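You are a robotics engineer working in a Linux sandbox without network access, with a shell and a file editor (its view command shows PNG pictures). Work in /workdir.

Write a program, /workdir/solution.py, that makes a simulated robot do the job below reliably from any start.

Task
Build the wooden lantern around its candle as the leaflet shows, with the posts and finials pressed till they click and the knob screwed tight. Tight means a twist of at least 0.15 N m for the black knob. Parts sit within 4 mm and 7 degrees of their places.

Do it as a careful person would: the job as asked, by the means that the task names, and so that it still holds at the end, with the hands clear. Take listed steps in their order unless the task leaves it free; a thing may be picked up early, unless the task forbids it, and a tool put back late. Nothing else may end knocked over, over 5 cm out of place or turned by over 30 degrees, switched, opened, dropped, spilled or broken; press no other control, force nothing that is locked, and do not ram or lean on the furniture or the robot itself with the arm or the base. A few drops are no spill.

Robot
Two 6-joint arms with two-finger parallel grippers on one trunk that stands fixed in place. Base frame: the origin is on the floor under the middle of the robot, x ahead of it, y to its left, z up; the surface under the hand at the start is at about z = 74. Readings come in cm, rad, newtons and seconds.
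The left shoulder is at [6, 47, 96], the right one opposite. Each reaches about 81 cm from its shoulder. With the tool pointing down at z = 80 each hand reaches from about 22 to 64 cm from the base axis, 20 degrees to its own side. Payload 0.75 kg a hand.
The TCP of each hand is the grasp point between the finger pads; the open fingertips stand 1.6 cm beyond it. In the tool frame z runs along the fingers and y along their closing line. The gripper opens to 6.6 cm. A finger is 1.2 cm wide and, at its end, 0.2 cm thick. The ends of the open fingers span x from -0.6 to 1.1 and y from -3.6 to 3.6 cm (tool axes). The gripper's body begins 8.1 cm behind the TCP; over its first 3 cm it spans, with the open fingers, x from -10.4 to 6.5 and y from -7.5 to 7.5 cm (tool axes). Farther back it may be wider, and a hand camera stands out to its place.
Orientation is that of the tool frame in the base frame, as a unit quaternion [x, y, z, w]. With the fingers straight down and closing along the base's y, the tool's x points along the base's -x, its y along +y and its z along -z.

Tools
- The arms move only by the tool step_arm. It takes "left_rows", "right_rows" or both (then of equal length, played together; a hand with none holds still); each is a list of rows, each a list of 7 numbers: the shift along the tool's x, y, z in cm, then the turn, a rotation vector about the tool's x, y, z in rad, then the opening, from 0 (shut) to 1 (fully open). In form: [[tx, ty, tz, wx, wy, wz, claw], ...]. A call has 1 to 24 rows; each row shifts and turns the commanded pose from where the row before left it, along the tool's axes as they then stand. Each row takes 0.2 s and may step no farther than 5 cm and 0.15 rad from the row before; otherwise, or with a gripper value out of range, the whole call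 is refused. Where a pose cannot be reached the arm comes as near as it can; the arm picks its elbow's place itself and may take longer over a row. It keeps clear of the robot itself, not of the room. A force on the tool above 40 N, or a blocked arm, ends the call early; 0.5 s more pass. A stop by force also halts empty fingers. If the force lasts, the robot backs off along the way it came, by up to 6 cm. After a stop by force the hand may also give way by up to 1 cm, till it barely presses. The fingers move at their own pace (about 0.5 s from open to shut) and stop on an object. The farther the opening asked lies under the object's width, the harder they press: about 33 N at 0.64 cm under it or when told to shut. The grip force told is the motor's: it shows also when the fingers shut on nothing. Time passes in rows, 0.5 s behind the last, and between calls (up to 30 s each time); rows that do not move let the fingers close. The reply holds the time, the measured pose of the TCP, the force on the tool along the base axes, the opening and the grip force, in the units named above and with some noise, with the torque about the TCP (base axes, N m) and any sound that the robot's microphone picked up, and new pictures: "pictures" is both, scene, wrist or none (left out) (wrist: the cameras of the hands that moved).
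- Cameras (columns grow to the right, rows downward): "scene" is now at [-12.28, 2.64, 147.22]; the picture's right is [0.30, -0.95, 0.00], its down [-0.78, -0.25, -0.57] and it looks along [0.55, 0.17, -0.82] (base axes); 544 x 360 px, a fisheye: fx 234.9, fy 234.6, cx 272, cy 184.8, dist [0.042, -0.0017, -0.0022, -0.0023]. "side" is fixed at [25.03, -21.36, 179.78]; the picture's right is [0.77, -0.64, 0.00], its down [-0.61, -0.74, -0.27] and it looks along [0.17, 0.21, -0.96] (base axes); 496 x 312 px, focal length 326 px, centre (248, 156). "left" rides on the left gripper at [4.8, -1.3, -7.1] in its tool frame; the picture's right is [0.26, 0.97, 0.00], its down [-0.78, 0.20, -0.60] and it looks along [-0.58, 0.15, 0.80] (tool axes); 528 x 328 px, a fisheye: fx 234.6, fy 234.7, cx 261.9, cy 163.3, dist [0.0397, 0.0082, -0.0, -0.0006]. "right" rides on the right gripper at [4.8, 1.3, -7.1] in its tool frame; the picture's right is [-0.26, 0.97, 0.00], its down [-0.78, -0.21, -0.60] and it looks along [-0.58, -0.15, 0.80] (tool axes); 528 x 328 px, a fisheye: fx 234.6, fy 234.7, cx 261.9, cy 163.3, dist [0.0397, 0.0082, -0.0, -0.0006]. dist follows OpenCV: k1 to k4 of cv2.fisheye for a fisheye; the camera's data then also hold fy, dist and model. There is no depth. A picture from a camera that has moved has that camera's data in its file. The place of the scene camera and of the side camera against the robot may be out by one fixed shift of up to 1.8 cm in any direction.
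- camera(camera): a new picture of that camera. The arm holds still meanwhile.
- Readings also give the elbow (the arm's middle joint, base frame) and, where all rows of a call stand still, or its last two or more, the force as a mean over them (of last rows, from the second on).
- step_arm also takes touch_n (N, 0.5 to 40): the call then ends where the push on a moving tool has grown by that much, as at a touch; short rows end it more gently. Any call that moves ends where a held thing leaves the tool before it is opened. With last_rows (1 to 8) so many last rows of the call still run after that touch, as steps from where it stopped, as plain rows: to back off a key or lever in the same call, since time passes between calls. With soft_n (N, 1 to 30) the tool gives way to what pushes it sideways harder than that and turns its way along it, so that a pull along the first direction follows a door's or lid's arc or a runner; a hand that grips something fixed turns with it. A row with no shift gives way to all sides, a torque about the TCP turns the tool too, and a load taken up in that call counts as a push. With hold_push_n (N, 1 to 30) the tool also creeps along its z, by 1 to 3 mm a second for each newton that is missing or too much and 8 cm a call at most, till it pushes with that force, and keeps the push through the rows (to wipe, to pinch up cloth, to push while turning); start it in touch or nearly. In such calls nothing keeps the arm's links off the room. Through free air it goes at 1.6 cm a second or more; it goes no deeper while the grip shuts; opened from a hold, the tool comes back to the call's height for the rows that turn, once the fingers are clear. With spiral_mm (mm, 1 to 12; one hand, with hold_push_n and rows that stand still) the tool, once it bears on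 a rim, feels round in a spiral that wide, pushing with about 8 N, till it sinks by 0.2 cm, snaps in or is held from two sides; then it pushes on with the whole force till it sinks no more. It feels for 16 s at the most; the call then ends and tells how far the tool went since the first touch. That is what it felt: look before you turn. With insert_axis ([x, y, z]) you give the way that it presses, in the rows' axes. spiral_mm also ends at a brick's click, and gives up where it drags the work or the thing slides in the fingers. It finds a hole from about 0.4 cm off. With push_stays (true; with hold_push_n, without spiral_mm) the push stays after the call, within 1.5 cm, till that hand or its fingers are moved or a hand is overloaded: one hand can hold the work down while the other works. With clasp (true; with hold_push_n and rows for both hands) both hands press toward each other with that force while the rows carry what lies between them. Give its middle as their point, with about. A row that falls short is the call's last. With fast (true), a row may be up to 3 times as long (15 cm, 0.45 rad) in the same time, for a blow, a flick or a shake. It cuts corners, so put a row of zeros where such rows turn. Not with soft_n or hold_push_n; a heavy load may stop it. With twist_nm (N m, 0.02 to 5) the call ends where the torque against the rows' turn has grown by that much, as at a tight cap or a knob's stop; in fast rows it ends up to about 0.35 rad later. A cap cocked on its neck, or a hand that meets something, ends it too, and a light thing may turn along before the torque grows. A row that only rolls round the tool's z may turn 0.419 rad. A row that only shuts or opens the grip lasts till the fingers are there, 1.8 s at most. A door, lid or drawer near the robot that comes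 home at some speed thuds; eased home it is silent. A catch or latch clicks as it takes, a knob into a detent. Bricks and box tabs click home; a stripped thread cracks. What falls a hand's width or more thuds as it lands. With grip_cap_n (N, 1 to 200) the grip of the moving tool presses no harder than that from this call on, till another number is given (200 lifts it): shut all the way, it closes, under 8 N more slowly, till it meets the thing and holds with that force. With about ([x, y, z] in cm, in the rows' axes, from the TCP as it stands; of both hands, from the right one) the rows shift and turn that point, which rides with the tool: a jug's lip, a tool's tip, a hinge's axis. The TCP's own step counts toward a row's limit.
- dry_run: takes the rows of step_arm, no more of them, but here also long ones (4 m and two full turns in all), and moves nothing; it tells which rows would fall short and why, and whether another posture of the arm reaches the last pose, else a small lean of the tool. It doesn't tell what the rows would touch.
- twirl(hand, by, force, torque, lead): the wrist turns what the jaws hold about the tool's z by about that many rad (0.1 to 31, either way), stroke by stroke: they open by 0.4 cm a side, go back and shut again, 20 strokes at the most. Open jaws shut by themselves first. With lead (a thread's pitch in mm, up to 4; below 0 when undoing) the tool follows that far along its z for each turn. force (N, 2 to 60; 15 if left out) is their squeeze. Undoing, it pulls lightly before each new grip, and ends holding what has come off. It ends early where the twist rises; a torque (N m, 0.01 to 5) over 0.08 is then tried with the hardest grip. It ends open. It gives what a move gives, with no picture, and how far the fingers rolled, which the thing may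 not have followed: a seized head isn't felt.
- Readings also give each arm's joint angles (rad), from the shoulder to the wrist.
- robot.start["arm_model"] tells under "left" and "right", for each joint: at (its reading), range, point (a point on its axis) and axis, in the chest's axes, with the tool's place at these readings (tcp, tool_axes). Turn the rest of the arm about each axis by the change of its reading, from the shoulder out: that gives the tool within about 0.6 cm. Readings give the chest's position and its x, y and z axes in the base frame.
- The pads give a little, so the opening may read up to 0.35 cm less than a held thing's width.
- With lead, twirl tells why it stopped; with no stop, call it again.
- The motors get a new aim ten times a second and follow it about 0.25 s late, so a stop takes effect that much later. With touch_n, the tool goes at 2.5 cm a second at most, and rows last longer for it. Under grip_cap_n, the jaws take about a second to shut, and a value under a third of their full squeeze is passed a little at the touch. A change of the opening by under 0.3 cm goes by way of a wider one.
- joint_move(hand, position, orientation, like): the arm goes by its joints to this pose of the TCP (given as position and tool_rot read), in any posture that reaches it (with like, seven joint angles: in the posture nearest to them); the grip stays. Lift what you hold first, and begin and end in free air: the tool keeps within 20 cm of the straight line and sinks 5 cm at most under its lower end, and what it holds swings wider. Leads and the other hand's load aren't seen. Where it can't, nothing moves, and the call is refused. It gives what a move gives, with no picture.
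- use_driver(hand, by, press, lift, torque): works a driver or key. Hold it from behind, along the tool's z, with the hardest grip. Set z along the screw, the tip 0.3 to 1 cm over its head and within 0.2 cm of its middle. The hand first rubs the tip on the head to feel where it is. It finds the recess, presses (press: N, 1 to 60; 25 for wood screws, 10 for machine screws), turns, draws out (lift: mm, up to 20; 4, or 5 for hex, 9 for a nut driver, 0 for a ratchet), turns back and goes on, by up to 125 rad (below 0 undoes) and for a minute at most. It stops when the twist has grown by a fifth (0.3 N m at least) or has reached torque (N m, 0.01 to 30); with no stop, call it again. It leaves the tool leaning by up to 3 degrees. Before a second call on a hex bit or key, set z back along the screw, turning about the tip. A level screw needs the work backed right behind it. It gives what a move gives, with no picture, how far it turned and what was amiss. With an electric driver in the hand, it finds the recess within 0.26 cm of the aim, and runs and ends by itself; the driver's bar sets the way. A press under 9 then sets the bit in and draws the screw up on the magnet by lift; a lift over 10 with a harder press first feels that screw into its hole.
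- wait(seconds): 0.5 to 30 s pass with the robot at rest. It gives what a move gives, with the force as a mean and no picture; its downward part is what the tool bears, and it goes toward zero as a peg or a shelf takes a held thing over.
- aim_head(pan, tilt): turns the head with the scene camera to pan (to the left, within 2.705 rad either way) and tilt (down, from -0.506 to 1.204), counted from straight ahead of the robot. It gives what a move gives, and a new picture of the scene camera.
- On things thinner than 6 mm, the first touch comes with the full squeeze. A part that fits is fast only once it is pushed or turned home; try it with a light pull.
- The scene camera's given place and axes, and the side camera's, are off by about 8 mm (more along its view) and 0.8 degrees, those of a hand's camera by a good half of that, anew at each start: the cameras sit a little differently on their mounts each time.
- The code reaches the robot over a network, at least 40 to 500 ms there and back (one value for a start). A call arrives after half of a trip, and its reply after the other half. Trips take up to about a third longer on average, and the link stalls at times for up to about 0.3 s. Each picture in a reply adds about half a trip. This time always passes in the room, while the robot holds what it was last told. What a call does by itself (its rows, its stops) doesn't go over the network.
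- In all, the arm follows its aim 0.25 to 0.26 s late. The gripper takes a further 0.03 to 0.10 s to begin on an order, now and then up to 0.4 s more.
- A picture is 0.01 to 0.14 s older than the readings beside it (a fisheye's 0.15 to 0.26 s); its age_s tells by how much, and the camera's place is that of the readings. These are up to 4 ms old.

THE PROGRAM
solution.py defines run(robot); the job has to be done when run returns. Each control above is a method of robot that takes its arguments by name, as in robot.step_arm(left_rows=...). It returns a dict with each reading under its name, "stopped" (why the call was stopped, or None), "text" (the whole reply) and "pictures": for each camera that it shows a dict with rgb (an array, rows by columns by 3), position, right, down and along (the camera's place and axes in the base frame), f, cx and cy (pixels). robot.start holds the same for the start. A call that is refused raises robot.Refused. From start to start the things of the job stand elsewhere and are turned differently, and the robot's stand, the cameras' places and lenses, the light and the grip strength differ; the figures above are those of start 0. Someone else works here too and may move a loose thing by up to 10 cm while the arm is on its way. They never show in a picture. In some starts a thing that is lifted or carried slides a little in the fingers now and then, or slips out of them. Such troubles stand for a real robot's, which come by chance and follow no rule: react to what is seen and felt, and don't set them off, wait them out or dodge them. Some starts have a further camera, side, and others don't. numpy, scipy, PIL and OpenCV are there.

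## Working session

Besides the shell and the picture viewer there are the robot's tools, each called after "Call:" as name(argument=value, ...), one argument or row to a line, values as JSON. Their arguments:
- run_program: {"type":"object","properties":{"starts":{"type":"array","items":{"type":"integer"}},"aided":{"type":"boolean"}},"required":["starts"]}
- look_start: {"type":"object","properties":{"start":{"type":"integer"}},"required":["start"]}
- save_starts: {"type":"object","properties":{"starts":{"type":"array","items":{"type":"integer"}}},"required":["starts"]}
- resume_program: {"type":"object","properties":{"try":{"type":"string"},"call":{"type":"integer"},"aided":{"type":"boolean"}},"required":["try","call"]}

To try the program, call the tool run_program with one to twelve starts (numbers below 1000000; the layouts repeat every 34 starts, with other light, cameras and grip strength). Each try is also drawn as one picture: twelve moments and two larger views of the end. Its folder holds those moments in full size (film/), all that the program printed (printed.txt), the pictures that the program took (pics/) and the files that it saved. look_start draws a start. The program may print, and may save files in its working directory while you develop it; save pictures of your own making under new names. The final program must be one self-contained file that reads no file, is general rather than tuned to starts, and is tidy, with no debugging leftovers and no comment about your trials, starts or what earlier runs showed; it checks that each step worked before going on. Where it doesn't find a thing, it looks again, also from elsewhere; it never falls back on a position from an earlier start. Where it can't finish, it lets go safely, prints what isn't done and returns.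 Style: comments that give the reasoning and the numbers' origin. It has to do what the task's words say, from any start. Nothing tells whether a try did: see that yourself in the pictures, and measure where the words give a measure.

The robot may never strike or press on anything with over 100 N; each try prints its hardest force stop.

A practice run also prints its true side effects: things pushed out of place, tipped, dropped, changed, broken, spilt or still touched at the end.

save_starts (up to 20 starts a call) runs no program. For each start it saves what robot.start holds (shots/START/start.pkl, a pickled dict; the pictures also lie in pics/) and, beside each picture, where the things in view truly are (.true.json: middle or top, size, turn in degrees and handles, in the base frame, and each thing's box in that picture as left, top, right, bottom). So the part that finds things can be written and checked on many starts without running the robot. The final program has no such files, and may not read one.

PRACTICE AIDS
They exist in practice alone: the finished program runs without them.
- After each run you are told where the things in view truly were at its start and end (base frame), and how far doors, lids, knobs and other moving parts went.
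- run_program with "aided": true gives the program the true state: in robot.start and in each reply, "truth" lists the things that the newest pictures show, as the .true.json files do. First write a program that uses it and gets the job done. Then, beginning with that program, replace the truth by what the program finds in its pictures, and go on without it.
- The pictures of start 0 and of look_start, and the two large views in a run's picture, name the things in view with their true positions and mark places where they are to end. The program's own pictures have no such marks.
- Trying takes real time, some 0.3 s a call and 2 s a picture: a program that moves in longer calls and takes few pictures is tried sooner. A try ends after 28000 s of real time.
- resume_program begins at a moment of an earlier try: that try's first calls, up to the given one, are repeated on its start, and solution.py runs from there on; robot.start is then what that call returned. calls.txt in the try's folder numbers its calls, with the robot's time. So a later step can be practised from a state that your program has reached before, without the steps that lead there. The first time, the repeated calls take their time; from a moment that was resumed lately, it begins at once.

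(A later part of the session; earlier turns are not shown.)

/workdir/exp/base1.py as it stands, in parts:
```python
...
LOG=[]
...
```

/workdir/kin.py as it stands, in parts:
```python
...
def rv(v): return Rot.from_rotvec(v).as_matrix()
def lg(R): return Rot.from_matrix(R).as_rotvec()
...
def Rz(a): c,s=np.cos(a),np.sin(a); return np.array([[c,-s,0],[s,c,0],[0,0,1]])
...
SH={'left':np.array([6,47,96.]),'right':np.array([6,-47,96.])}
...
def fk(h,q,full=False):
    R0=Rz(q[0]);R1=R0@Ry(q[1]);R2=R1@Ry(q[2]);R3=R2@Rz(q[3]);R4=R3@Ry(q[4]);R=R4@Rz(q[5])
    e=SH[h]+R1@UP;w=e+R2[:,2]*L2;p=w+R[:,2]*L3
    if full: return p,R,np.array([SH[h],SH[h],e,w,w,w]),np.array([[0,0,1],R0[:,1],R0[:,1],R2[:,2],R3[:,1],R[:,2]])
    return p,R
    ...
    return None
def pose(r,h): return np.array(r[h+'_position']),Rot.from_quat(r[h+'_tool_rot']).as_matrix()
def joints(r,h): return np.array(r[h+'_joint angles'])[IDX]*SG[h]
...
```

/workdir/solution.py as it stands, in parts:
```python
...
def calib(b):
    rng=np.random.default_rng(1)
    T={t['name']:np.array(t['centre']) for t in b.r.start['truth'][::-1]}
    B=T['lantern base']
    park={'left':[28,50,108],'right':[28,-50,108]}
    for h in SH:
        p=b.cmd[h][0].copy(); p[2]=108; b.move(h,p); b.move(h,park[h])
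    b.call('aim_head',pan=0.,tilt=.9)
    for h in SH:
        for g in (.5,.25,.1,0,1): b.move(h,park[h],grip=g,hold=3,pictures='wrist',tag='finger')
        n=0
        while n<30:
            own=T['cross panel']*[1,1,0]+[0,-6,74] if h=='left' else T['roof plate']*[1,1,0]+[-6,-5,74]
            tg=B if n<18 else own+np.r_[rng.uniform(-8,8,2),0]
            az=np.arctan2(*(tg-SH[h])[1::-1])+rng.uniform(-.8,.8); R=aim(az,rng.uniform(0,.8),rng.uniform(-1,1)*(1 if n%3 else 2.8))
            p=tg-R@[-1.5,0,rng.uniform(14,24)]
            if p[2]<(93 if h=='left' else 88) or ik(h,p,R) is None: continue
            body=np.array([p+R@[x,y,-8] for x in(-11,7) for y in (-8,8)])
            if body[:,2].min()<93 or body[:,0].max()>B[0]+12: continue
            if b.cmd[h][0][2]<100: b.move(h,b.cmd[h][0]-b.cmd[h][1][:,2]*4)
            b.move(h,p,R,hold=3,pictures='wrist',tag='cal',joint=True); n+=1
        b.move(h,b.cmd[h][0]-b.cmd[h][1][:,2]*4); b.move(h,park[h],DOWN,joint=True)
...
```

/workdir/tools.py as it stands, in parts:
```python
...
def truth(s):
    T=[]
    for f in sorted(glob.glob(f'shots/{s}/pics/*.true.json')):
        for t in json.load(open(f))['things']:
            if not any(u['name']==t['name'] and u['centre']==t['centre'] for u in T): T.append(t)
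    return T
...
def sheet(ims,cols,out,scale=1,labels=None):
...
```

View /workdir/v/a.png

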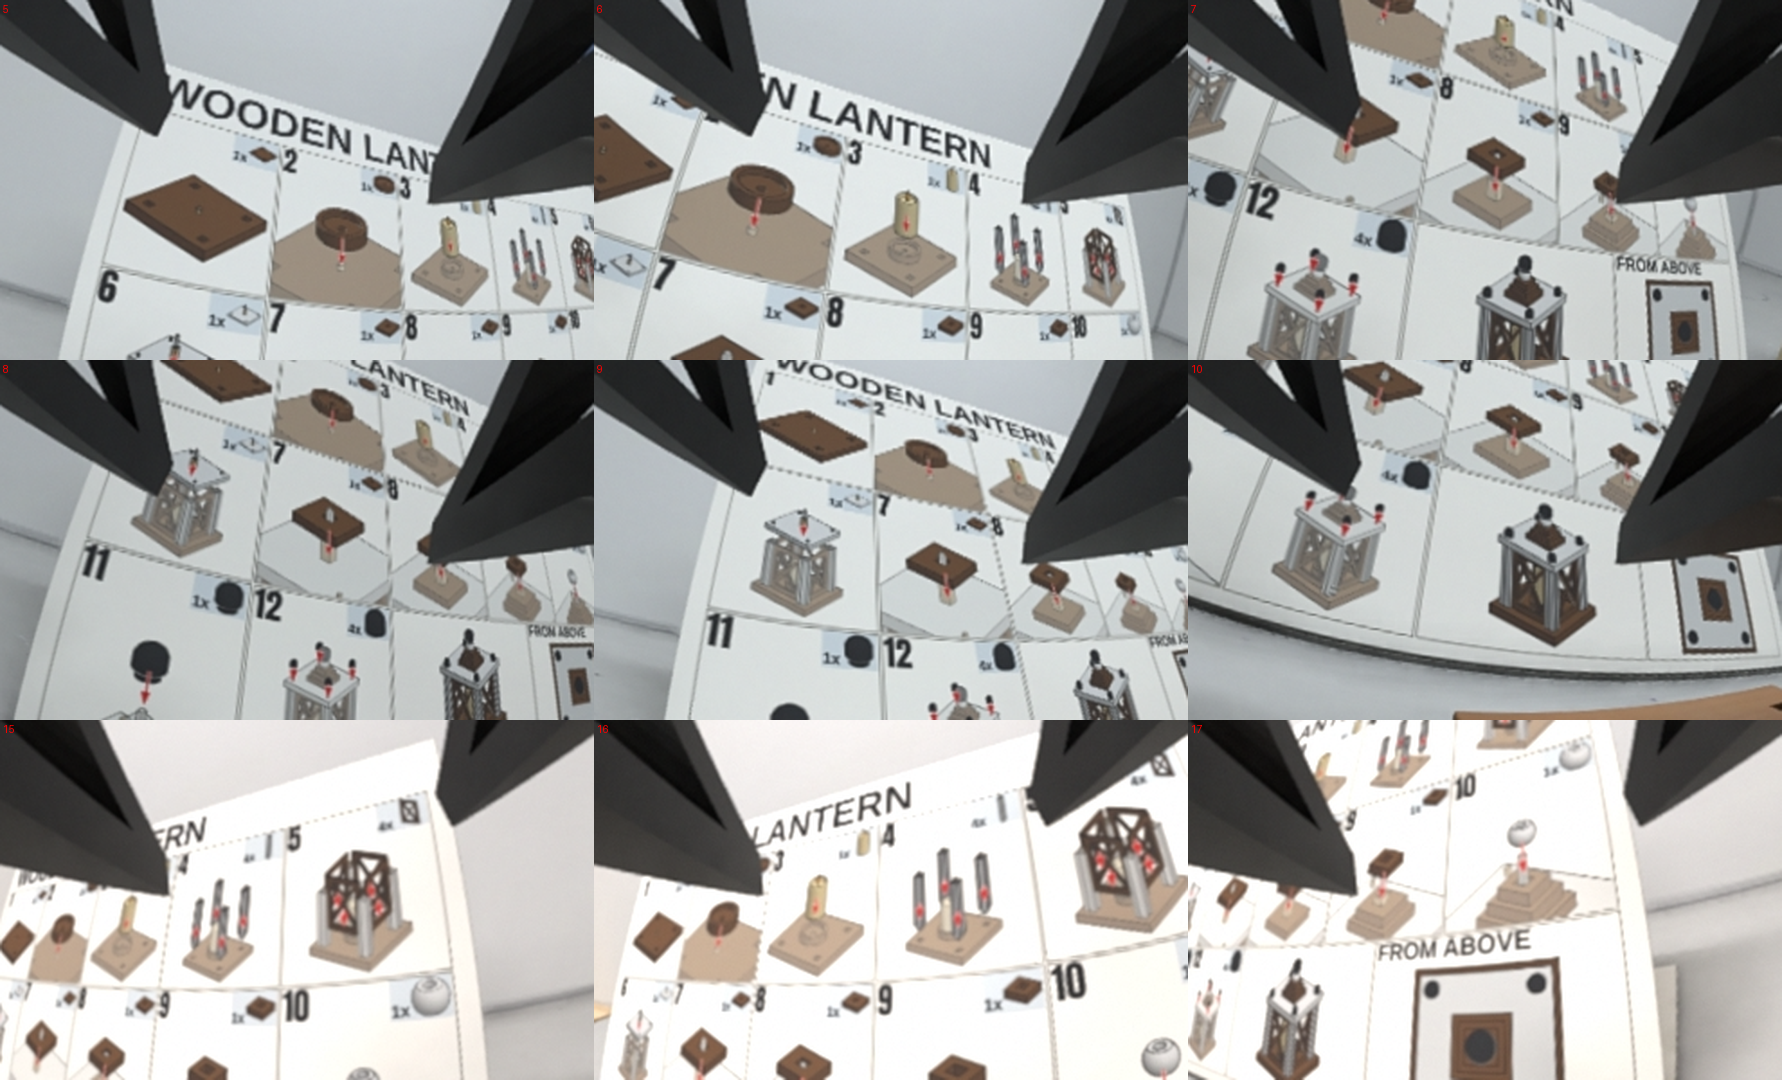

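View /workdir/v/b.png

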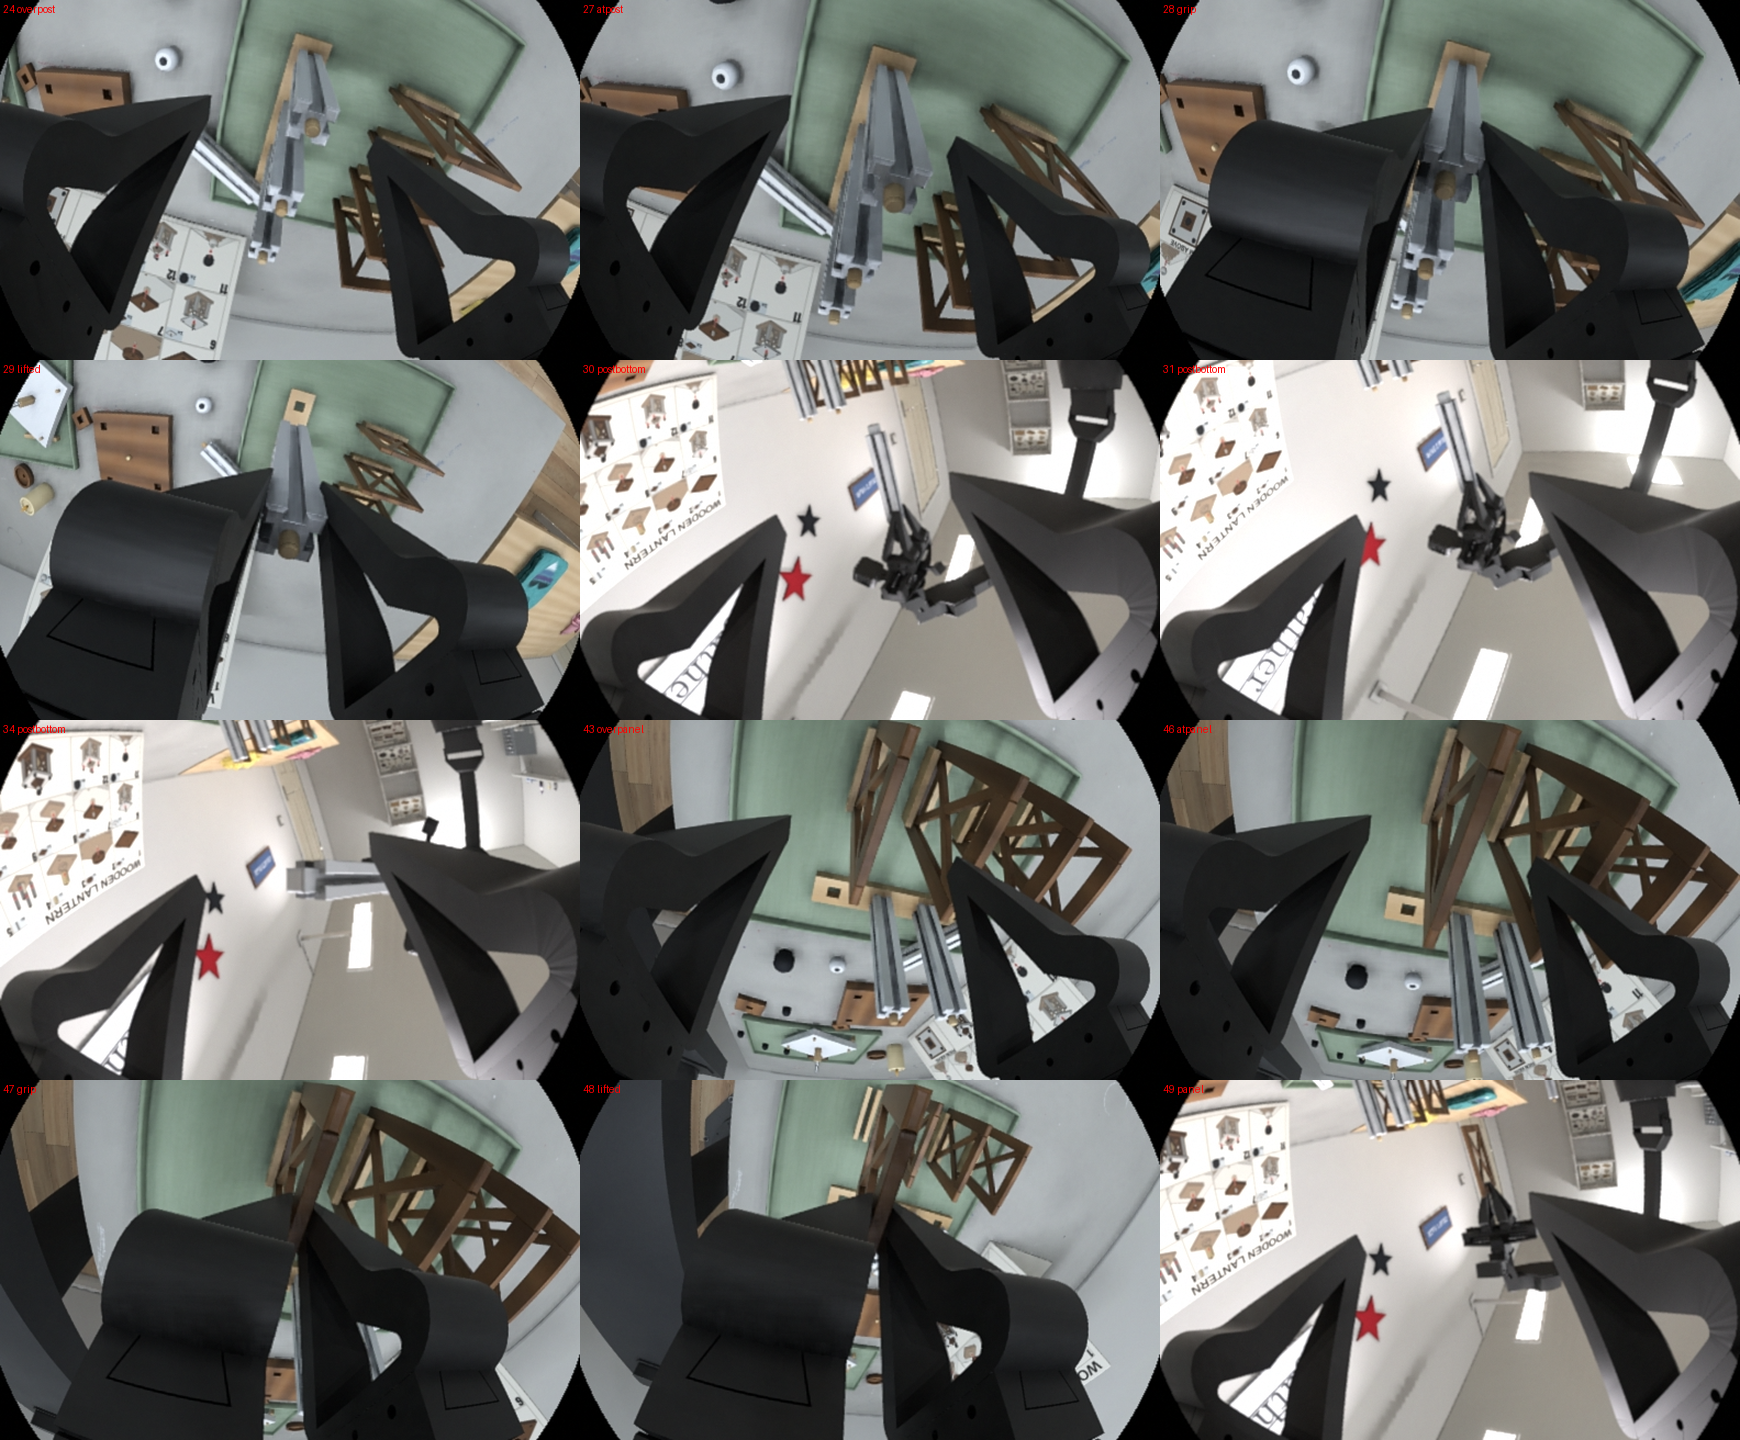

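```bash
cd /workdir
cat > vis0.py <<'E'
from kin import *
import cv2
from scipy import ndimage
class Shape:
    def __init__(s): s.boxes=[];s.cyls=[];s.balls=[];s.lines=[];s.rings=[]
    def line(s,a,b,n=None): s.lines.append((np.array(a,float),np.array(b,float),n)); return s
    def loop(s,P,n=None):
        for a,b in zip(P,[*P[1:],P[0]]): s.line(a,b,n)
        return s
    def square(s,x,y,z,w,n=None,d=None):
        d=d or w; return s.loop([(x+i*w/2,y+j*d/2,z) for i,j in((1,1),(-1,1),(-1,-1),(1,-1))],n)
    def box(s,x,y,z0,z1,w,d=None,n=8,nz=2,edges=True,foot=True):
        d=d or w; s.boxes.append((np.array([x-w/2,y-d/2,z0]),np.array([x+w/2,y+d/2,z1])))
        if edges:
            s.square(x,y,z1,w,n,d)
            if foot: s.square(x,y,z0,w,n,d)
            for i in(1,-1):
                for j in(1,-1): s.line((x+i*w/2,y+j*d/2,z0),(x+i*w/2,y+j*d/2,z1),nz)
        return s
    def cyl(s,x,y,z0,z1,r,n=16,nz=3,ends=(1,1)):
        s.cyls.append((x,y,z0,z1,r,nz))
        for z,e in zip((z0,z1),ends):
            if e: s.rings.append((x,y,z,r,n))
        return s
    def ball(s,z,r,rz=None,n=32): s.balls.append((z,r,rz or r,n)); return s
    def outline(s,eye):
        X=[];T=[]
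        for a,b,n in s.lines:
            t=(np.arange(n)+.75)/(n+.5); X.append(a+t[:,None]*(b-a)); T.append(np.tile((b-a)/np.linalg.norm(b-a),(n,1)))
        for x,y,z,r,n in s.rings:
            a=np.arange(n)*2*np.pi/n; X.append(np.c_[x+r*np.cos(a),y+r*np.sin(a),np.full(n,z)]); T.append(np.c_[-np.sin(a),np.cos(a),0*a])
        for x,y,z0,z1,r,n in s.cyls:
            a=np.arctan2(eye[1]-y,eye[0]-x); b=np.arccos(min(r/np.hypot(eye[1]-y,eye[0]-x),1)); t=(np.arange(n)+.5)/n
            for g in(a+b,a-b): X.append(np.c_[np.full(n,x+r*np.cos(g)),np.full(n,y+r*np.sin(g)),z0+t*(z1-z0)]); T.append(np.tile([0,0,1.],(n,1)))
        for z,r,rz,n in s.balls:
            sc=np.array([r,r,rz]); e=(eye-[0,0,z])/sc; d=np.linalg.norm(e); u=np.cross(e,[.6,.8,0]); u/=np.linalg.norm(u); v=np.cross(e/d,u); a=np.arange(n)[:,None]*2*np.pi/n
            X.append((e/d/d+np.sqrt(1-1/d/d)*(u*np.cos(a)+v*np.sin(a)))*sc+[0,0,z]); T.append((v*np.cos(a)-u*np.sin(a))*sc/r)
        return np.vstack(X),np.vstack(T)
    def hides(s,X,eye,eps=.015):
        D=eye-X; D=np.where(np.abs(D)<1e-9,1e-9,D); hid=np.zeros(len(X),bool)
        for lo,hi in s.boxes:
            a=(lo+eps-X)/D;b=(hi-eps-X)/D; t0=np.minimum(a,b).max(1);t1=np.maximum(a,b).min(1); hid|=(t1>np.maximum(t0,0))&(t0<1)
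        def roots(o,d):
            A=(d*d).sum(1);B=(o*d).sum(1);q=B*B-A*((o*o).sum(1)-1); w=np.sqrt(np.maximum(q,0)); return (-B-w)/A,(-B+w)/A
        for x,y,z0,z1,r,_ in s.cyls:
            t0,t1=roots((X[:,:2]-[x,y])/(r-eps),D[:,:2]/(r-eps)); a=(z0+eps-X[:,2])/D[:,2];b=(z1-eps-X[:,2])/D[:,2]
            t0=np.maximum(t0,np.minimum(a,b));t1=np.minimum(t1,np.maximum(a,b)); hid|=(t1>np.maximum(t0,0))&(t0<1)
        for z,r,rz,_ in s.balls:
            sc=np.array([r,r,rz])-eps; t0,t1=roots((X-[0,0,z])/sc,D/sc); hid|=(t1>np.maximum(t0,0))&(t0<1)
        return hid
class Shot:
    def __init__(s,p):
        s.p=p; s.rgb=p['rgb']; s.img=np.sqrt(p['rgb'].astype(np.float32)+8)*10
        U,_,V=np.linalg.svd(np.array([p['right'],p['down'],p['along']]).T); s.R=U@V; s.t=np.array(p['position'],float)
        g=cv2.GaussianBlur(p['rgb'],(0,0),1).astype(int); dark=(g.max(2)<75)&(np.ptp(g,axis=2)<14)
        lab,n=ndimage.label(dark); big=np.bincount(lab.ravel())>1500; big[0]=False
        s.ok=~ndimage.binary_dilation(big[lab],iterations=4); s.ok[:3]=s.ok[-3:]=False; s.ok[:,:3]=s.ok[:,-3:]=False
    def px(s,c):
        p=s.p
        if p.get('model')=='fisheye':
            r=np.hypot(c[...,0],c[...,1])+1e-12; t=np.arctan2(r,c[...,2]); k=p['dist']; t2=t*t; f=t*(1+t2*(k[0]+t2*(k[1]+t2*(k[2]+t2*k[3]))))/r
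        else: f=1/np.maximum(c[...,2],1e-3)
        return np.stack([p['cx']+p['f']*c[...,0]*f,p['cy']+p.get('fy',p['f'])*c[...,1]*f],-1)
    def proj(s,X): return s.px((X-s.t)@s.R)
    def usable(s,uv):
        i=np.clip(np.round(uv).astype(int),0,[s.ok.shape[1]-1,s.ok.shape[0]-1]); return s.ok[i[...,1],i[...,0]]
    def normals(s,X,T):
        uv=s.proj(X); t=s.proj(X+.02*T)-uv; l=np.linalg.norm(t,axis=1); t/=l[:,None]+1e-12; return uv,np.c_[t[:,1],-t[:,0]],l/.02
    def profile(s,uv,n,reach):
        k=np.arange(-reach-1,reach+1.01,.5); t=np.c_[-n[:,1],n[:,0]]; P=0
        for o in(-1.2,0,1.2):
            m=(uv[:,None]+o*t[:,None]+k[None,:,None]*n[:,None]).astype(np.float32); P=P+cv2.remap(s.img,m[...,0],m[...,1],cv2.INTER_CUBIC,borderMode=cv2.BORDER_REPLICATE)/3
        return np.linalg.norm(P[:,3:]-P[:,:-3],axis=2)/1.5,(k[3:]+k[:-3])/2
    def find(s,uv,n,reach,floor=3):
        G,k=s.profile(uv,n,reach); pk=np.zeros_like(G); pk[:,1:-1]=(G[:,1:-1]>=G[:,:-2])&(G[:,1:-1]>G[:,2:])
        sc=pk*np.sqrt(G)*np.exp(-.5*(k/(reach*.6))**2)*(G>floor); i=np.clip(sc.argmax(1),1,len(k)-2); r=np.arange(len(uv))
        a,b,c=G[r,i-1],G[r,i],G[r,i+1]; off=k[i]+.25*(a-c)/np.minimum(a-2*b+c,-1e-6)
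        return np.where(sc.max(1)>0,off,0),np.where(sc.max(1)>0,b,0)
def visible(shot,things,i):
    sh,R,t=things[i]; X,T=sh.outline((shot.t-t)@R); X=X@R.T+t; T=T@R.T
    uv,n,l=shot.normals(X,T); ok=shot.usable(uv)&(l*np.linalg.norm(X-shot.t,axis=1)>50)
    for s2,R2,t2 in things:
        j=np.flatnonzero(ok)
        if len(j): ok[j]=~s2.hides((X[j]-t2)@R2,(shot.t-t2)@R2)
    return X,T,ok
def draw(shot,things,sc=2,crop=None):
    im=cv2.resize(shot.rgb,None,fx=sc,fy=sc,interpolation=cv2.INTER_CUBIC)
    for i in range(len(things)):
        X,T,ok=visible(shot,things,i)
        for u in (shot.proj(X[ok])+.5)*sc-.5: cv2.circle(im,(int(u[0]*16),int(u[1]*16)),14,(255,0,0),-1,cv2.LINE_AA,4)
    return im if crop is None else im[crop[1]*sc:crop[3]*sc,crop[0]*sc:crop[2]*sc]
D0=dict(bw=14.5,bh=2.,pitch=10.,hole=1.3,pegr=.4,pegh=.7, pw=2.,pz0=1.2,pz1=14.2,pinr=.35,groove=.7, rw=13.2,rh=1.,rpitch=10.,sq=1.2,sqh=4.5,scr=.35,rpinr=.35,rpinh=.7,bhole=1.35,bar=1.,top=1.)
def shapes(D):
    S={}; C=[(i*D['pitch']/2,j*D['pitch']/2) for i in(1,-1) for j in(1,-1)]
    s=S['lantern base']=Shape().box(0,0,0,D['bh'],D['bw'],n=20).cyl(0,0,D['bh'],D['bh']+D['pegh'],D['pegr'],8,1,(0,1))
    for x,y in C: s.square(x,y,D['bh'],D['hole'],3)
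    S['corner post']=Shape().box(0,0,D['pz0'],D['pz1'],D['pw'],n=2,nz=12,foot=False).cyl(0,0,D['pz1'],15,D['pinr'],8,1,(0,1))
    s=S['roof plate']=Shape().box(0,0,0,D['rh'],D['rw'],n=20).box(0,0,D['rh'],D['sqh'],D['sq'],n=2,nz=5).cyl(0,0,D['sqh'],7.8,D['scr'],8,4,(0,1))
    for x,y in C: s.cyl(x/D['pitch']*D['rpitch'],y/D['pitch']*D['rpitch'],D['rh'],D['rh']+D['rpinh'],D['rpinr'],8,1,(0,1))
    for n,w in(('large',5.8),('medium',4.5),('small',3.2)): S[n+' roof block']=Shape().box(0,0,0,1.2,w,n=int(w*2)).square(0,0,1.2,D['bhole'],3)
    s=S['cross panel']=Shape().box(0,0,12.8-D['top'],12.8,8.6,.5,edges=False)
    for y in(.25,-.25):
        s.line((-4.3,y,12.8),(4.3,y,12.8),10)
        for x in(4.3,-4.3): s.line((x,y,1),(x,y,12.8),12)
    for x in(1,-1): s.box(x*(4.3-D['bar']/2),0,0,12.8,D['bar'],.5,edges=False)
    S['candle dish']=Shape().cyl(0,0,0,1.5,2.9,32,1)
    S['battery candle']=Shape().cyl(0,0,0,7,2.2,24,8,(1,0))
    S['white bead']=Shape().ball(.9,1.2,1.05)
    return S
def world(T,S):
    return [(S[t['name']],Rz(np.radians(t['yaw'])),np.array([*t['centre'][:2],t['foot_top_z'][0]])) for t in T if t['name'] in S and t['tilt']==0]
def fitcam(shot,things,reaches=(8,5,3,2,2),sig=(1.,.06)):
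    R0,t0=shot.R.copy(),shot.t.copy()
    for reach in reaches:
        V=[visible(shot,things,i) for i in range(len(things))]; X=np.vstack([x[o] for x,t,o in V]);T=np.vstack([t[o] for x,t,o in V])
        if len(X)<20: return 0,0,None
        uv,n,_=shot.normals(X,T); off,g=shot.find(uv,n,reach); m=uv+off[:,None]*n
        for it in range(4):
            c=(X-shot.t)@shot.R; u=shot.px(c); r=((m-u)*n).sum(1)
            G=np.stack([((shot.px(c+1e-3*e)-u)*n).sum(1)/1e-3 for e in np.eye(3)],1)@shot.R.T
            J=-np.c_[G,np.cross(X-shot.t,G)]; w=(g>0)/(1+(r/(reach*.25))**2)**2/.7**2
            Pr=np.diag([sig[0]**-2]*3+[sig[1]**-2]*3); e=np.r_[t0-shot.t,lg(R0@shot.R.T)]
            H=J.T@(J*w[:,None])+Pr; d=np.linalg.solve(H,J.T@(w*r)+Pr@e); shot.t=shot.t+d[:3]; shot.R=rv(d[3:])@shot.R
    good=(g>0)&(np.abs(r)<.8)
    return good.sum(),good.mean(),np.linalg.inv(H)
def coarse(shot,things,ang=.12):
    V=[visible(shot,things,i) for i in range(len(things))]; X=np.vstack([x[o] for x,t,o in V]);T=np.vstack([t[o] for x,t,o in V])
    if len(X)<20: return
    uv,n,_=shot.normals(X,T); b=cv2.GaussianBlur(shot.img,(0,0),1.); gx=cv2.Sobel(b,-1,1,0)/8;gy=cv2.Sobel(b,-1,0,1)/8
    maps=[]
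    for a in np.arange(8)*np.pi/8:
        al=np.linalg.norm(gx*np.cos(a)+gy*np.sin(a),axis=2); ac=np.linalg.norm(-gx*np.sin(a)+gy*np.cos(a),axis=2); v=np.maximum(al-1.5*ac,0)
        m=cv2.GaussianBlur(v/(v+4)*shot.ok,(0,0),1.5); maps.append(m-cv2.GaussianBlur(m,(0,0),6))
    maps=np.array(maps); o=np.round(np.arctan2(n[:,1],n[:,0])/np.pi*8).astype(int)%8
    g=np.arange(-ang,ang+1e-6,.01); W=np.array([(a,b,c) for a in g for b in g for c in np.arange(-.1,.101,.025)])
    c=(X-shot.t)@shot.R; sel=np.random.default_rng(0).permutation(len(c))[:250]; U=np.round(shot.px(np.einsum('nj,kji->kni',c[sel],rv(W)))).astype(int)
    sc=maps[o[sel],np.clip(U[...,1],0,maps.shape[1]-1),np.clip(U[...,0],0,maps.shape[2]-1)].sum(1)
    shot.R=shot.R@rv(W[sc.argmax()])
E
cat > t1.py <<'E'
from vis0 import *
from tools import sheet,truth
import pickle,sys
np.set_printoptions(precision=2,suppress=True,linewidth=200)
S=shapes(D0); ims=[]
for s in (21,32):
  L=pickle.load(open(f'runs/005_start{s}/log.pkl','rb')); W=world(truth(s),S); out=[]
  for i,(n,k,r,x) in enumerate(L):
    if x and x['tag']=='cal' and r['pictures']:
        (h,p),=r['pictures'].items(); sh=Shot(p); R0,t0=sh.R,sh.t; coarse(sh,W); N,fr,C=fitcam(sh,W)
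        if C is None: continue
        pt,Rt=pose(r,h); dR=sh.R@R0.T; ptrue=sh.t+dR@(pt-t0)
        if s==21: print(i,h[0],N,round(fr,2),'dcam',sh.t-t0,'dtcp',ptrue-pt,'rot',np.degrees(lg(dR)),'tool',np.degrees(lg(dR))@Rt)
        out.append((i,h,sh.R,sh.t,N,fr,C))
        if len(ims)<4 and i%5==0: ims.append(draw(sh,W))
  pickle.dump(out,open(f'cal{s}.pkl','wb'))
sheet(ims,2,'v/a.png',.9)
E
time python3 t1.py | head -45
```

```text
11 l 301 0.38 dcam [ 0.09  0.78 -0.28] dtcp [-0.51  0.59 -0.81] rot [-0.45  5.52 -1.43] tool [2.49 5.08 0.84]
13 l 195 0.38 dcam [-0.35  0.27 -0.34] dtcp [-0.34  0.53 -0.69] rot [2.81 1.28 0.96] tool [-1.18  3.01  0.11]
15 l 275 0.4 dcam [-0.36  0.45 -0.06] dtcp [-0.62  0.86 -0.48] rot [3.91 3.27 0.75] tool [-2.88  4.25  0.47]
17 l 371 0.68 dcam [0.54 0.04 1.01] dtcp [0.15 0.15 1.02] rot [ 1.18  4.12 -1.44] tool [-4.29  0.24  1.4 ]
19 l 212 0.43 dcam [0.45 0.63 0.75] dtcp [-0.02  0.48  0.67] rot [-0.95  4.02 -1.59] tool [ 4.35  0.63 -0.53]
21 l 231 0.52 dcam [-0.27  0.92  0.17] dtcp [-0.54  1.07 -0.17] rot [ 2.16  2.27 -0.72] tool [1.82 2.5  0.88]
23 l 266 0.42 dcam [-0.13  0.75  0.18] dtcp [-0.5   0.48 -0.08] rot [-0.42  2.95 -2.5 ] tool [1.01 3.34 1.72]
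25 l 214 0.4 dcam [ 0.49  0.27 -0.04] dtcp [-0.03  0.2  -0.05] rot [-0.31  2.69 -2.45] tool [ 2.81 -0.85  2.18]
27 l 219 0.47 dcam [ 0.65  1.02 -0.59] dtcp [-0.06  0.64 -0.8 ] rot [-2.03  5.19 -2.52] tool [5.52 2.52 0.79]
29 l 244 0.34 dcam [-0.03  1.09 -0.28] dtcp [-0.56  0.87 -0.73] rot [-0.98  4.92 -1.18] tool [2.07 4.72 0.13]
31 l 214 0.34 dcam [0.04 0.2  0.03] dtcp [-0.29  0.01 -0.29] rot [ 0.43  2.97 -2.15] tool [1.19 3.09 1.64]
33 l 206 0.41 dcam [-0.14  0.45  0.42] dtcp [-0.5   0.68  0.08] rot [ 2.65  3.82 -0.16] tool [-3.14  3.41  0.47]
35 l 300 0.45 dcam [-0.46  0.9   0.33] dtcp [-0.49  1.21  0.03] rot [2.66 1.24 1.02] tool [2.19 2.2  0.16]
37 l 255 0.57 dcam [-0.14  0.71  1.14] dtcp [-0.51  0.93  0.68] rot [ 2.91  3.21 -0.84] tool [2.52 3.52 0.82]
39 l 266 0.74 dcam [-0.74  0.06  1.08] dtcp [-1.02  0.11  0.9 ] rot [ 1.8   3.39 -1.91] tool [-2.91  2.45  1.97]
42 l 132 0.36 dcam [-0.97  1.02 -0.19] dtcp [-1.35  1.05 -0.  ] rot [-0.46  2.59 -1.32] tool [ 1.18 -2.53  0.93]
44 l 154 0.39 dcam [ 0.1   1.62 -0.97] dtcp [-0.63  1.14 -1.04] rot [-3.08  4.98 -2.42] tool [6.03 0.73 1.81]
46 l 211 0.43 dcam [ 0.35  1.09 -0.3 ] dtcp [-0.32  0.68 -0.52] rot [-2.28  5.   -2.23] tool [5.01 3.09 0.75]
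48 l 145 0.38 dcam [-0.21  0.28  0.25] dtcp [-0.51  0.11  0.47] rot [-1.12  3.7   1.32] tool [ 2.08 -3.12 -1.6 ]
50 l 398 0.48 dcam [ 0.12 -0.07  0.41] dtcp [-0.24 -0.27  0.37] rot [-0.95  2.14 -1.84] tool [2.82 0.14 0.96]
52 l 149 0.38 dcam [-0.14 -0.18  0.12] dtcp [-0.45 -0.04  0.07] rot [ 1.29  2.82 -0.37] tool [-2.77  1.38  0.41]
54 l 381 0.41 dcam [ 0.09  0.12 -0.01] dtcp [-0.4  -0.45 -0.31] rot [-4.2   4.32 -1.4 ] tool [ 4.82  3.85 -0.42]
56 l 244 0.68 dcam [-0.63  0.43  0.6 ] dtcp [-0.92  0.69  0.41] rot [1.88 2.77 0.86] tool [-3.25  1.08 -0.42]
58 l 239 0.45 dcam [-0.41 -0.34  0.43] dtcp [-0.73 -0.52  0.12] rot [-0.4   3.14 -1.48] tool [0.79 3.19 1.2 ]
60 l 397 0.4 dcam [0.52 0.1  0.46] dtcp [ 0.02 -0.12  0.53] rot [-1.59  3.17 -1.63] tool [ 3.03 -2.    1.44]
62 l 187 0.43 dcam [-0.26  0.31  0.81] dtcp [-0.66  0.47  0.51] rot [1.2  3.47 0.25] tool [ 1.41  3.39 -0.22]
64 l 238 0.42 dcam [0.46 0.21 0.01] dtcp [-0.01 -0.01 -0.58] rot [-1.44  5.89 -1.  ] tool [ 3.7   4.66 -1.54]
66 l 115 0.59 dcam [0.39 0.03 0.48] dtcp [0.19 0.02 0.58] rot [-0.95  1.88 -1.64] tool [-2.27 -0.63  1.26]
68 l 220 0.35 dcam [-0.26  0.09  0.14] dtcp [-0.53  0.1  -0.2 ] rot [ 0.87  3.12 -0.63] tool [-0.48  3.2   0.62]
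70 l 302 0.42 dcam [-0.38 -0.35  0.16] dtcp [-0.68 -0.12 -0.27] rot [1.69 3.74 0.86] tool [-1.78  3.78 -0.41]
78 r 316 0.78 dcam [ 0.13 -0.3  -0.72] dtcp [ 0.17 -0.28 -0.71] rot [-0.13  0.69 -1.04] tool [-0.42 -0.11  1.18]
81 r 295 0.68 dcam [ 0.31  0.21 -0.53] dtcp [ 0.25  0.14 -0.58] rot [ 0.59  0.28 -1.07] tool [-0.01 -0.03  1.25]
83 r 366 0.52 dcam [ 0.    0.28 -0.6 ] dtcp [-0.04  0.26 -0.69] rot [ 0.55  1.06 -0.56] tool [-0.46  0.44  1.16]
85 r 258 0.64 dcam [ 0.17  0.03 -0.45] dtcp [ 0.21  0.   -0.49] rot [-0.98  0.6  -1.08] tool [-1.01  0.12  1.19]
87 r 255 0.67 dcam [ 0.31 -0.47 -0.57] dtcp [ 0.25 -0.49 -0.65] rot [ 0.99  1.47 -0.87] tool [-1.3   0.37  1.44]
89 r 515 0.64 dcam [ 0.32  0.22 -0.43] dtcp [ 0.23  0.11 -0.52] rot [ 0.3   0.74 -1.14] tool [0.28 0.48 1.28]
91 r 340 0.58 dcam [ 0.37 -0.37 -0.13] dtcp [ 0.32 -0.46 -0.23] rot [-0.33  1.41 -1.16] tool [-1.36  0.58  1.11]
93 r 196 0.65 dcam [ 0.2  -0.33 -0.57] dtcp [ 0.11 -0.35 -0.65] rot [ 0.7   1.69 -1.21] tool [-1.43  0.47  1.59]
95 r 223 0.66 dcam [ 0.19 -0.32 -0.55] dtcp [ 0.1  -0.34 -0.67] rot [ 0.79  1.72 -0.95] tool [-1.36  0.64  1.5 ]
97 r 363 0.62 dcam [ 0.21 -0.17 -0.46] dtcp [ 0.28 -0.23 -0.52] rot [-0.08  1.03 -1.17] tool [-0.64  0.51  1.33]
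99 r 284 0.62 dcam [-0.11 -0.04 -0.72] dtcp [-0.14 -0.05 -0.77] rot [ 0.71  1.11 -0.8 ] tool [-0.84  0.17  1.28]
101 r 282 0.62 dcam [-0.24 -0.13 -0.64] dtcp [-0.15 -0.24 -0.68] rot [-0.31  0.22 -1.31] tool [0.04 0.48 1.27]
103 r 323 0.68 dcam [-0.15 -0.26 -0.6 ] dtcp [-0.11 -0.34 -0.65] rot [-0.13  0.61 -1.2 ] tool [-0.37  0.39  1.25]
104 r 257 0.53 dcam [-0.36  0.05 -0.6 ] dtcp [-0.33  0.07 -0.58] rot [ 0.64 -0.26 -0.4 ] tool [-0.56 -0.29  0.5 ]
106 r 258 0.63 dcam [-0.19  0.08 -0.58] dtcp [-0.2   0.01 -0.65] rot [ 0.13  0.77 -0.8 ] tool [-0.28  0.33  1.03]
real	1m49.578s
user	1m38.249s
sys	0m11.324s
```

View /workdir/v/a.png

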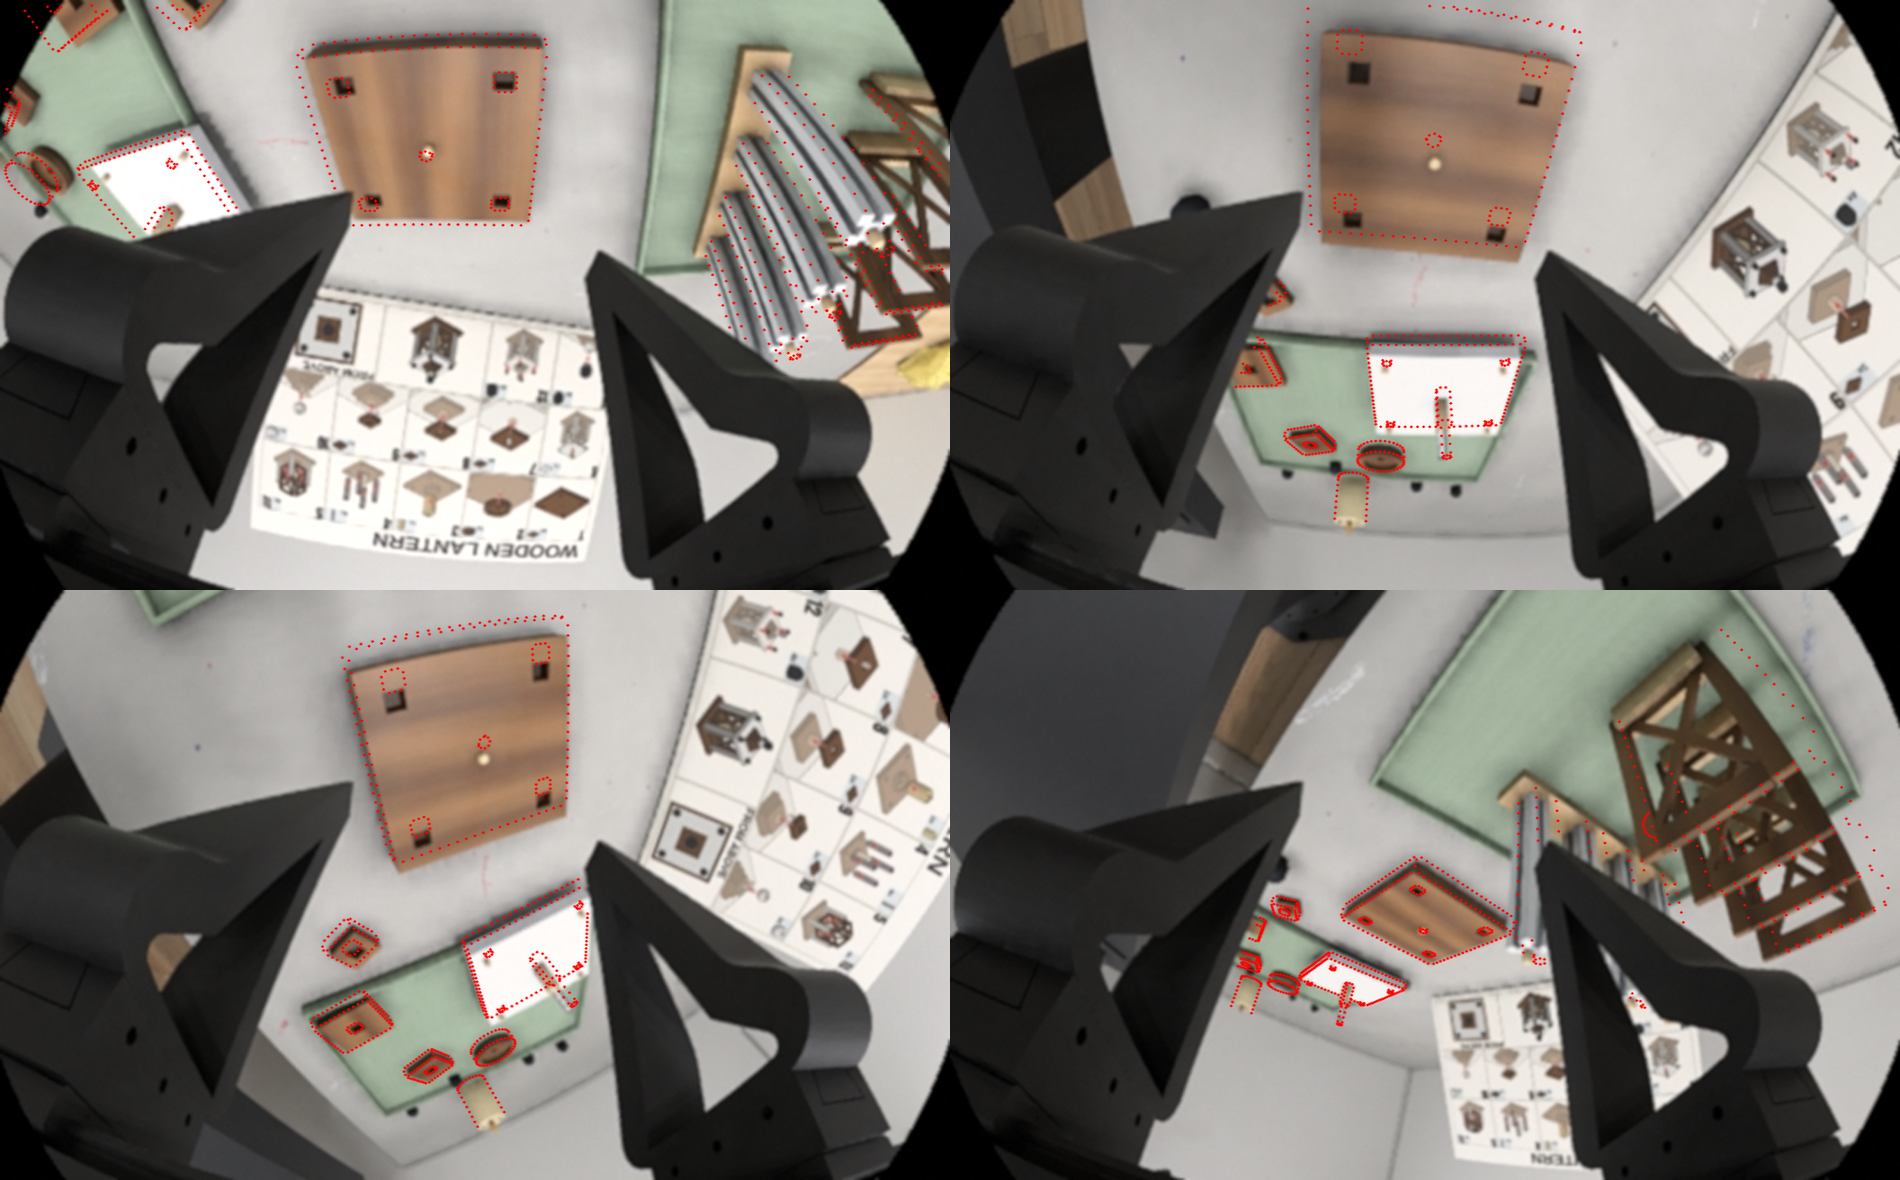

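```bash
cd /workdir; cat > t2.py <<'E'
from vis0 import *
from tools import sheet,truth
import pickle,sys
from scipy.optimize import least_squares
np.set_printoptions(precision=2,suppress=True,linewidth=200)
def levers(h,q):
    p,R,P,A=fk(h,q,True); g=np.array([0,0,-1.]); e,w=P[2],P[3]
    M=[(1,SH[h]*.4+e*.6,.8),(2,e*.6+w*.4,.9),(4,w*.55+p*.45,.8)]
    return np.array([sum(m*np.cross(c-P[j],g)@A[j] for k,c,m in M if k>=min(j,4)) for j in range(6)])/50
def camerr(h,q,R0,t0,x):
    # x: 6 joint offsets, 6 hand-eye (tool frame), 6 base, 3 sag
    q2=q+x[:6]; tau=levers(h,q); q2[[1,2,4]]+=x[18:21]*tau[[1,2,4]]
    p,R=fk(h,q); p2,R2=fk(h,q2); Rb=rv(x[15:18]); p2=SH[h]+Rb@(p2-SH[h])+x[12:15]; R2=Rb@R2
    return R2@rv(x[9:12])@R.T@R0, p2+R2@(R.T@(t0-p)+x[6:9])
SIG=np.r_[[.04]*6,[.5]*3,[.02]*3,[.3]*3,[.01]*3,[.03]*3]
def fitarm(h,obs,sig=SIG):
    def f(x):
        r=[x/sig]
        for q,R0,t0,R,t,W in obs:
            Rm,tm=camerr(h,q,R0,t0,x); r.append(W@np.r_[tm-t,lg(Rm@R.T)])
        return np.concatenate(r)
    return least_squares(f,np.zeros(21),x_scale=sig,loss='soft_l1').x
def load(s):
    L=pickle.load(open(f'runs/005_start{s}/log.pkl','rb')); O=[]
    for i,h,R,t,N,fr,C in pickle.load(open(f'cal{s}.pkl','rb')):
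        r=L[i][2]; sh=Shot(r['pictures'][h]); sh.R0,sh.t0=sh.R,sh.t; sh.R,sh.t=R,t; sh.h=h; sh.q=joints(r,h); sh.fr=fr; sh.C=C; sh.i=i; sh.qc=L[i][3]['qc'][h]; O.append(sh)
    return O
def white(C): return np.linalg.cholesky(np.linalg.inv(C+np.diag([.1**2]*3+[.003**2]*3))).T
if __name__=='__main__':
  D=dict(D0,pitch=9.7,rpitch=9.7,rh=1.5); S=shapes(D)
  for s in (21,32):
    O=load(s); W=world(truth(s),S)
    for h in SH:
        A=[o for o in O if o.h==h]
        for it in range(3):
            thr=np.quantile([o.fr for o in A],[.75,.5,.25][it])
            x=fitarm(h,[(o.q,o.R0,o.t0,o.R,o.t,white(o.C)) for o in A if o.fr>=thr])
            for o in A:
                R,t=o.R,o.t; o.R,o.t=camerr(h,o.q,o.R0,o.t0,x); N,fr,C=fitcam(o,W,(12,8,5,3,2,2) if it==0 else (5,3,2,2),(.5,.02))
                if fr>o.fr or it==2: o.fr,o.C=fr,C
                else: o.R,o.t=R,t
            print(s,h,np.mean([o.fr for o in A]).round(2),np.min([o.fr for o in A]).round(2))
        print(' dq',np.degrees(x[:6]),'he',x[6:9],np.degrees(x[9:12]),'base',x[12:15],np.degrees(x[15:18]),'sag',np.degrees(x[18:]))
    pickle.dump([(o.i,o.h,o.R,o.t,0,o.fr,o.C) for o in O],open(f'cal{s}.pkl','wb'))
E
export OMP_NUM_THREADS=1 OPENBLAS_NUM_THREADS=1; time python3 t2.py
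```

```text
21 left 0.64 0.45
21 left 0.72 0.63
21 left 0.72 0.63
 dq [ 1.17  0.05  0.37 -3.36  3.18  2.78] he [ 0.84 -0.11 -1.43] [0.31 0.33 0.49] base [ 1.01  0.07 -0.02] [-0.17 -0.34  0.07] sag [ 0.11 -0.25 -0.26]
21 right 0.7 0.57
21 right 0.7 0.57
21 right 0.69 0.57
 dq [ 0.    0.25 -0.36 -0.07  0.55  0.93] he [0.26 0.17 0.53] [-0.05  0.04  0.21] base [ 0.21 -0.08 -0.01] [0.35 0.17 0.  ] sag [ 0.02  0.26 -0.85]
32 left 0.81 0.76
32 left 0.81 0.76
32 left 0.81 0.72
 dq [-0.47 -0.31  0.4   1.01 -0.97 -2.67] he [ 0.47 -0.37 -0.09] [ 0.11 -0.17 -0.37] base [-0.26  0.03 -0.16] [ 0.08 -0.12 -0.03] sag [ 0.11 -0.51 -0.03]
32 right 0.76 0.67
32 right 0.76 0.67
32 right 0.74 0.61
 dq [-0.55 -0.13  0.22  2.25  0.69 -2.18] he [-0.53  0.2   0.89] [-0.02  0.11 -0.58] base [ 0.35 -0.35  0.05] [ 0.44  0.21 -0.03] sag [-0.01 -0.19  0.05]
real	1m56.081s
user	1m55.499s
sys	0m0.548s
```

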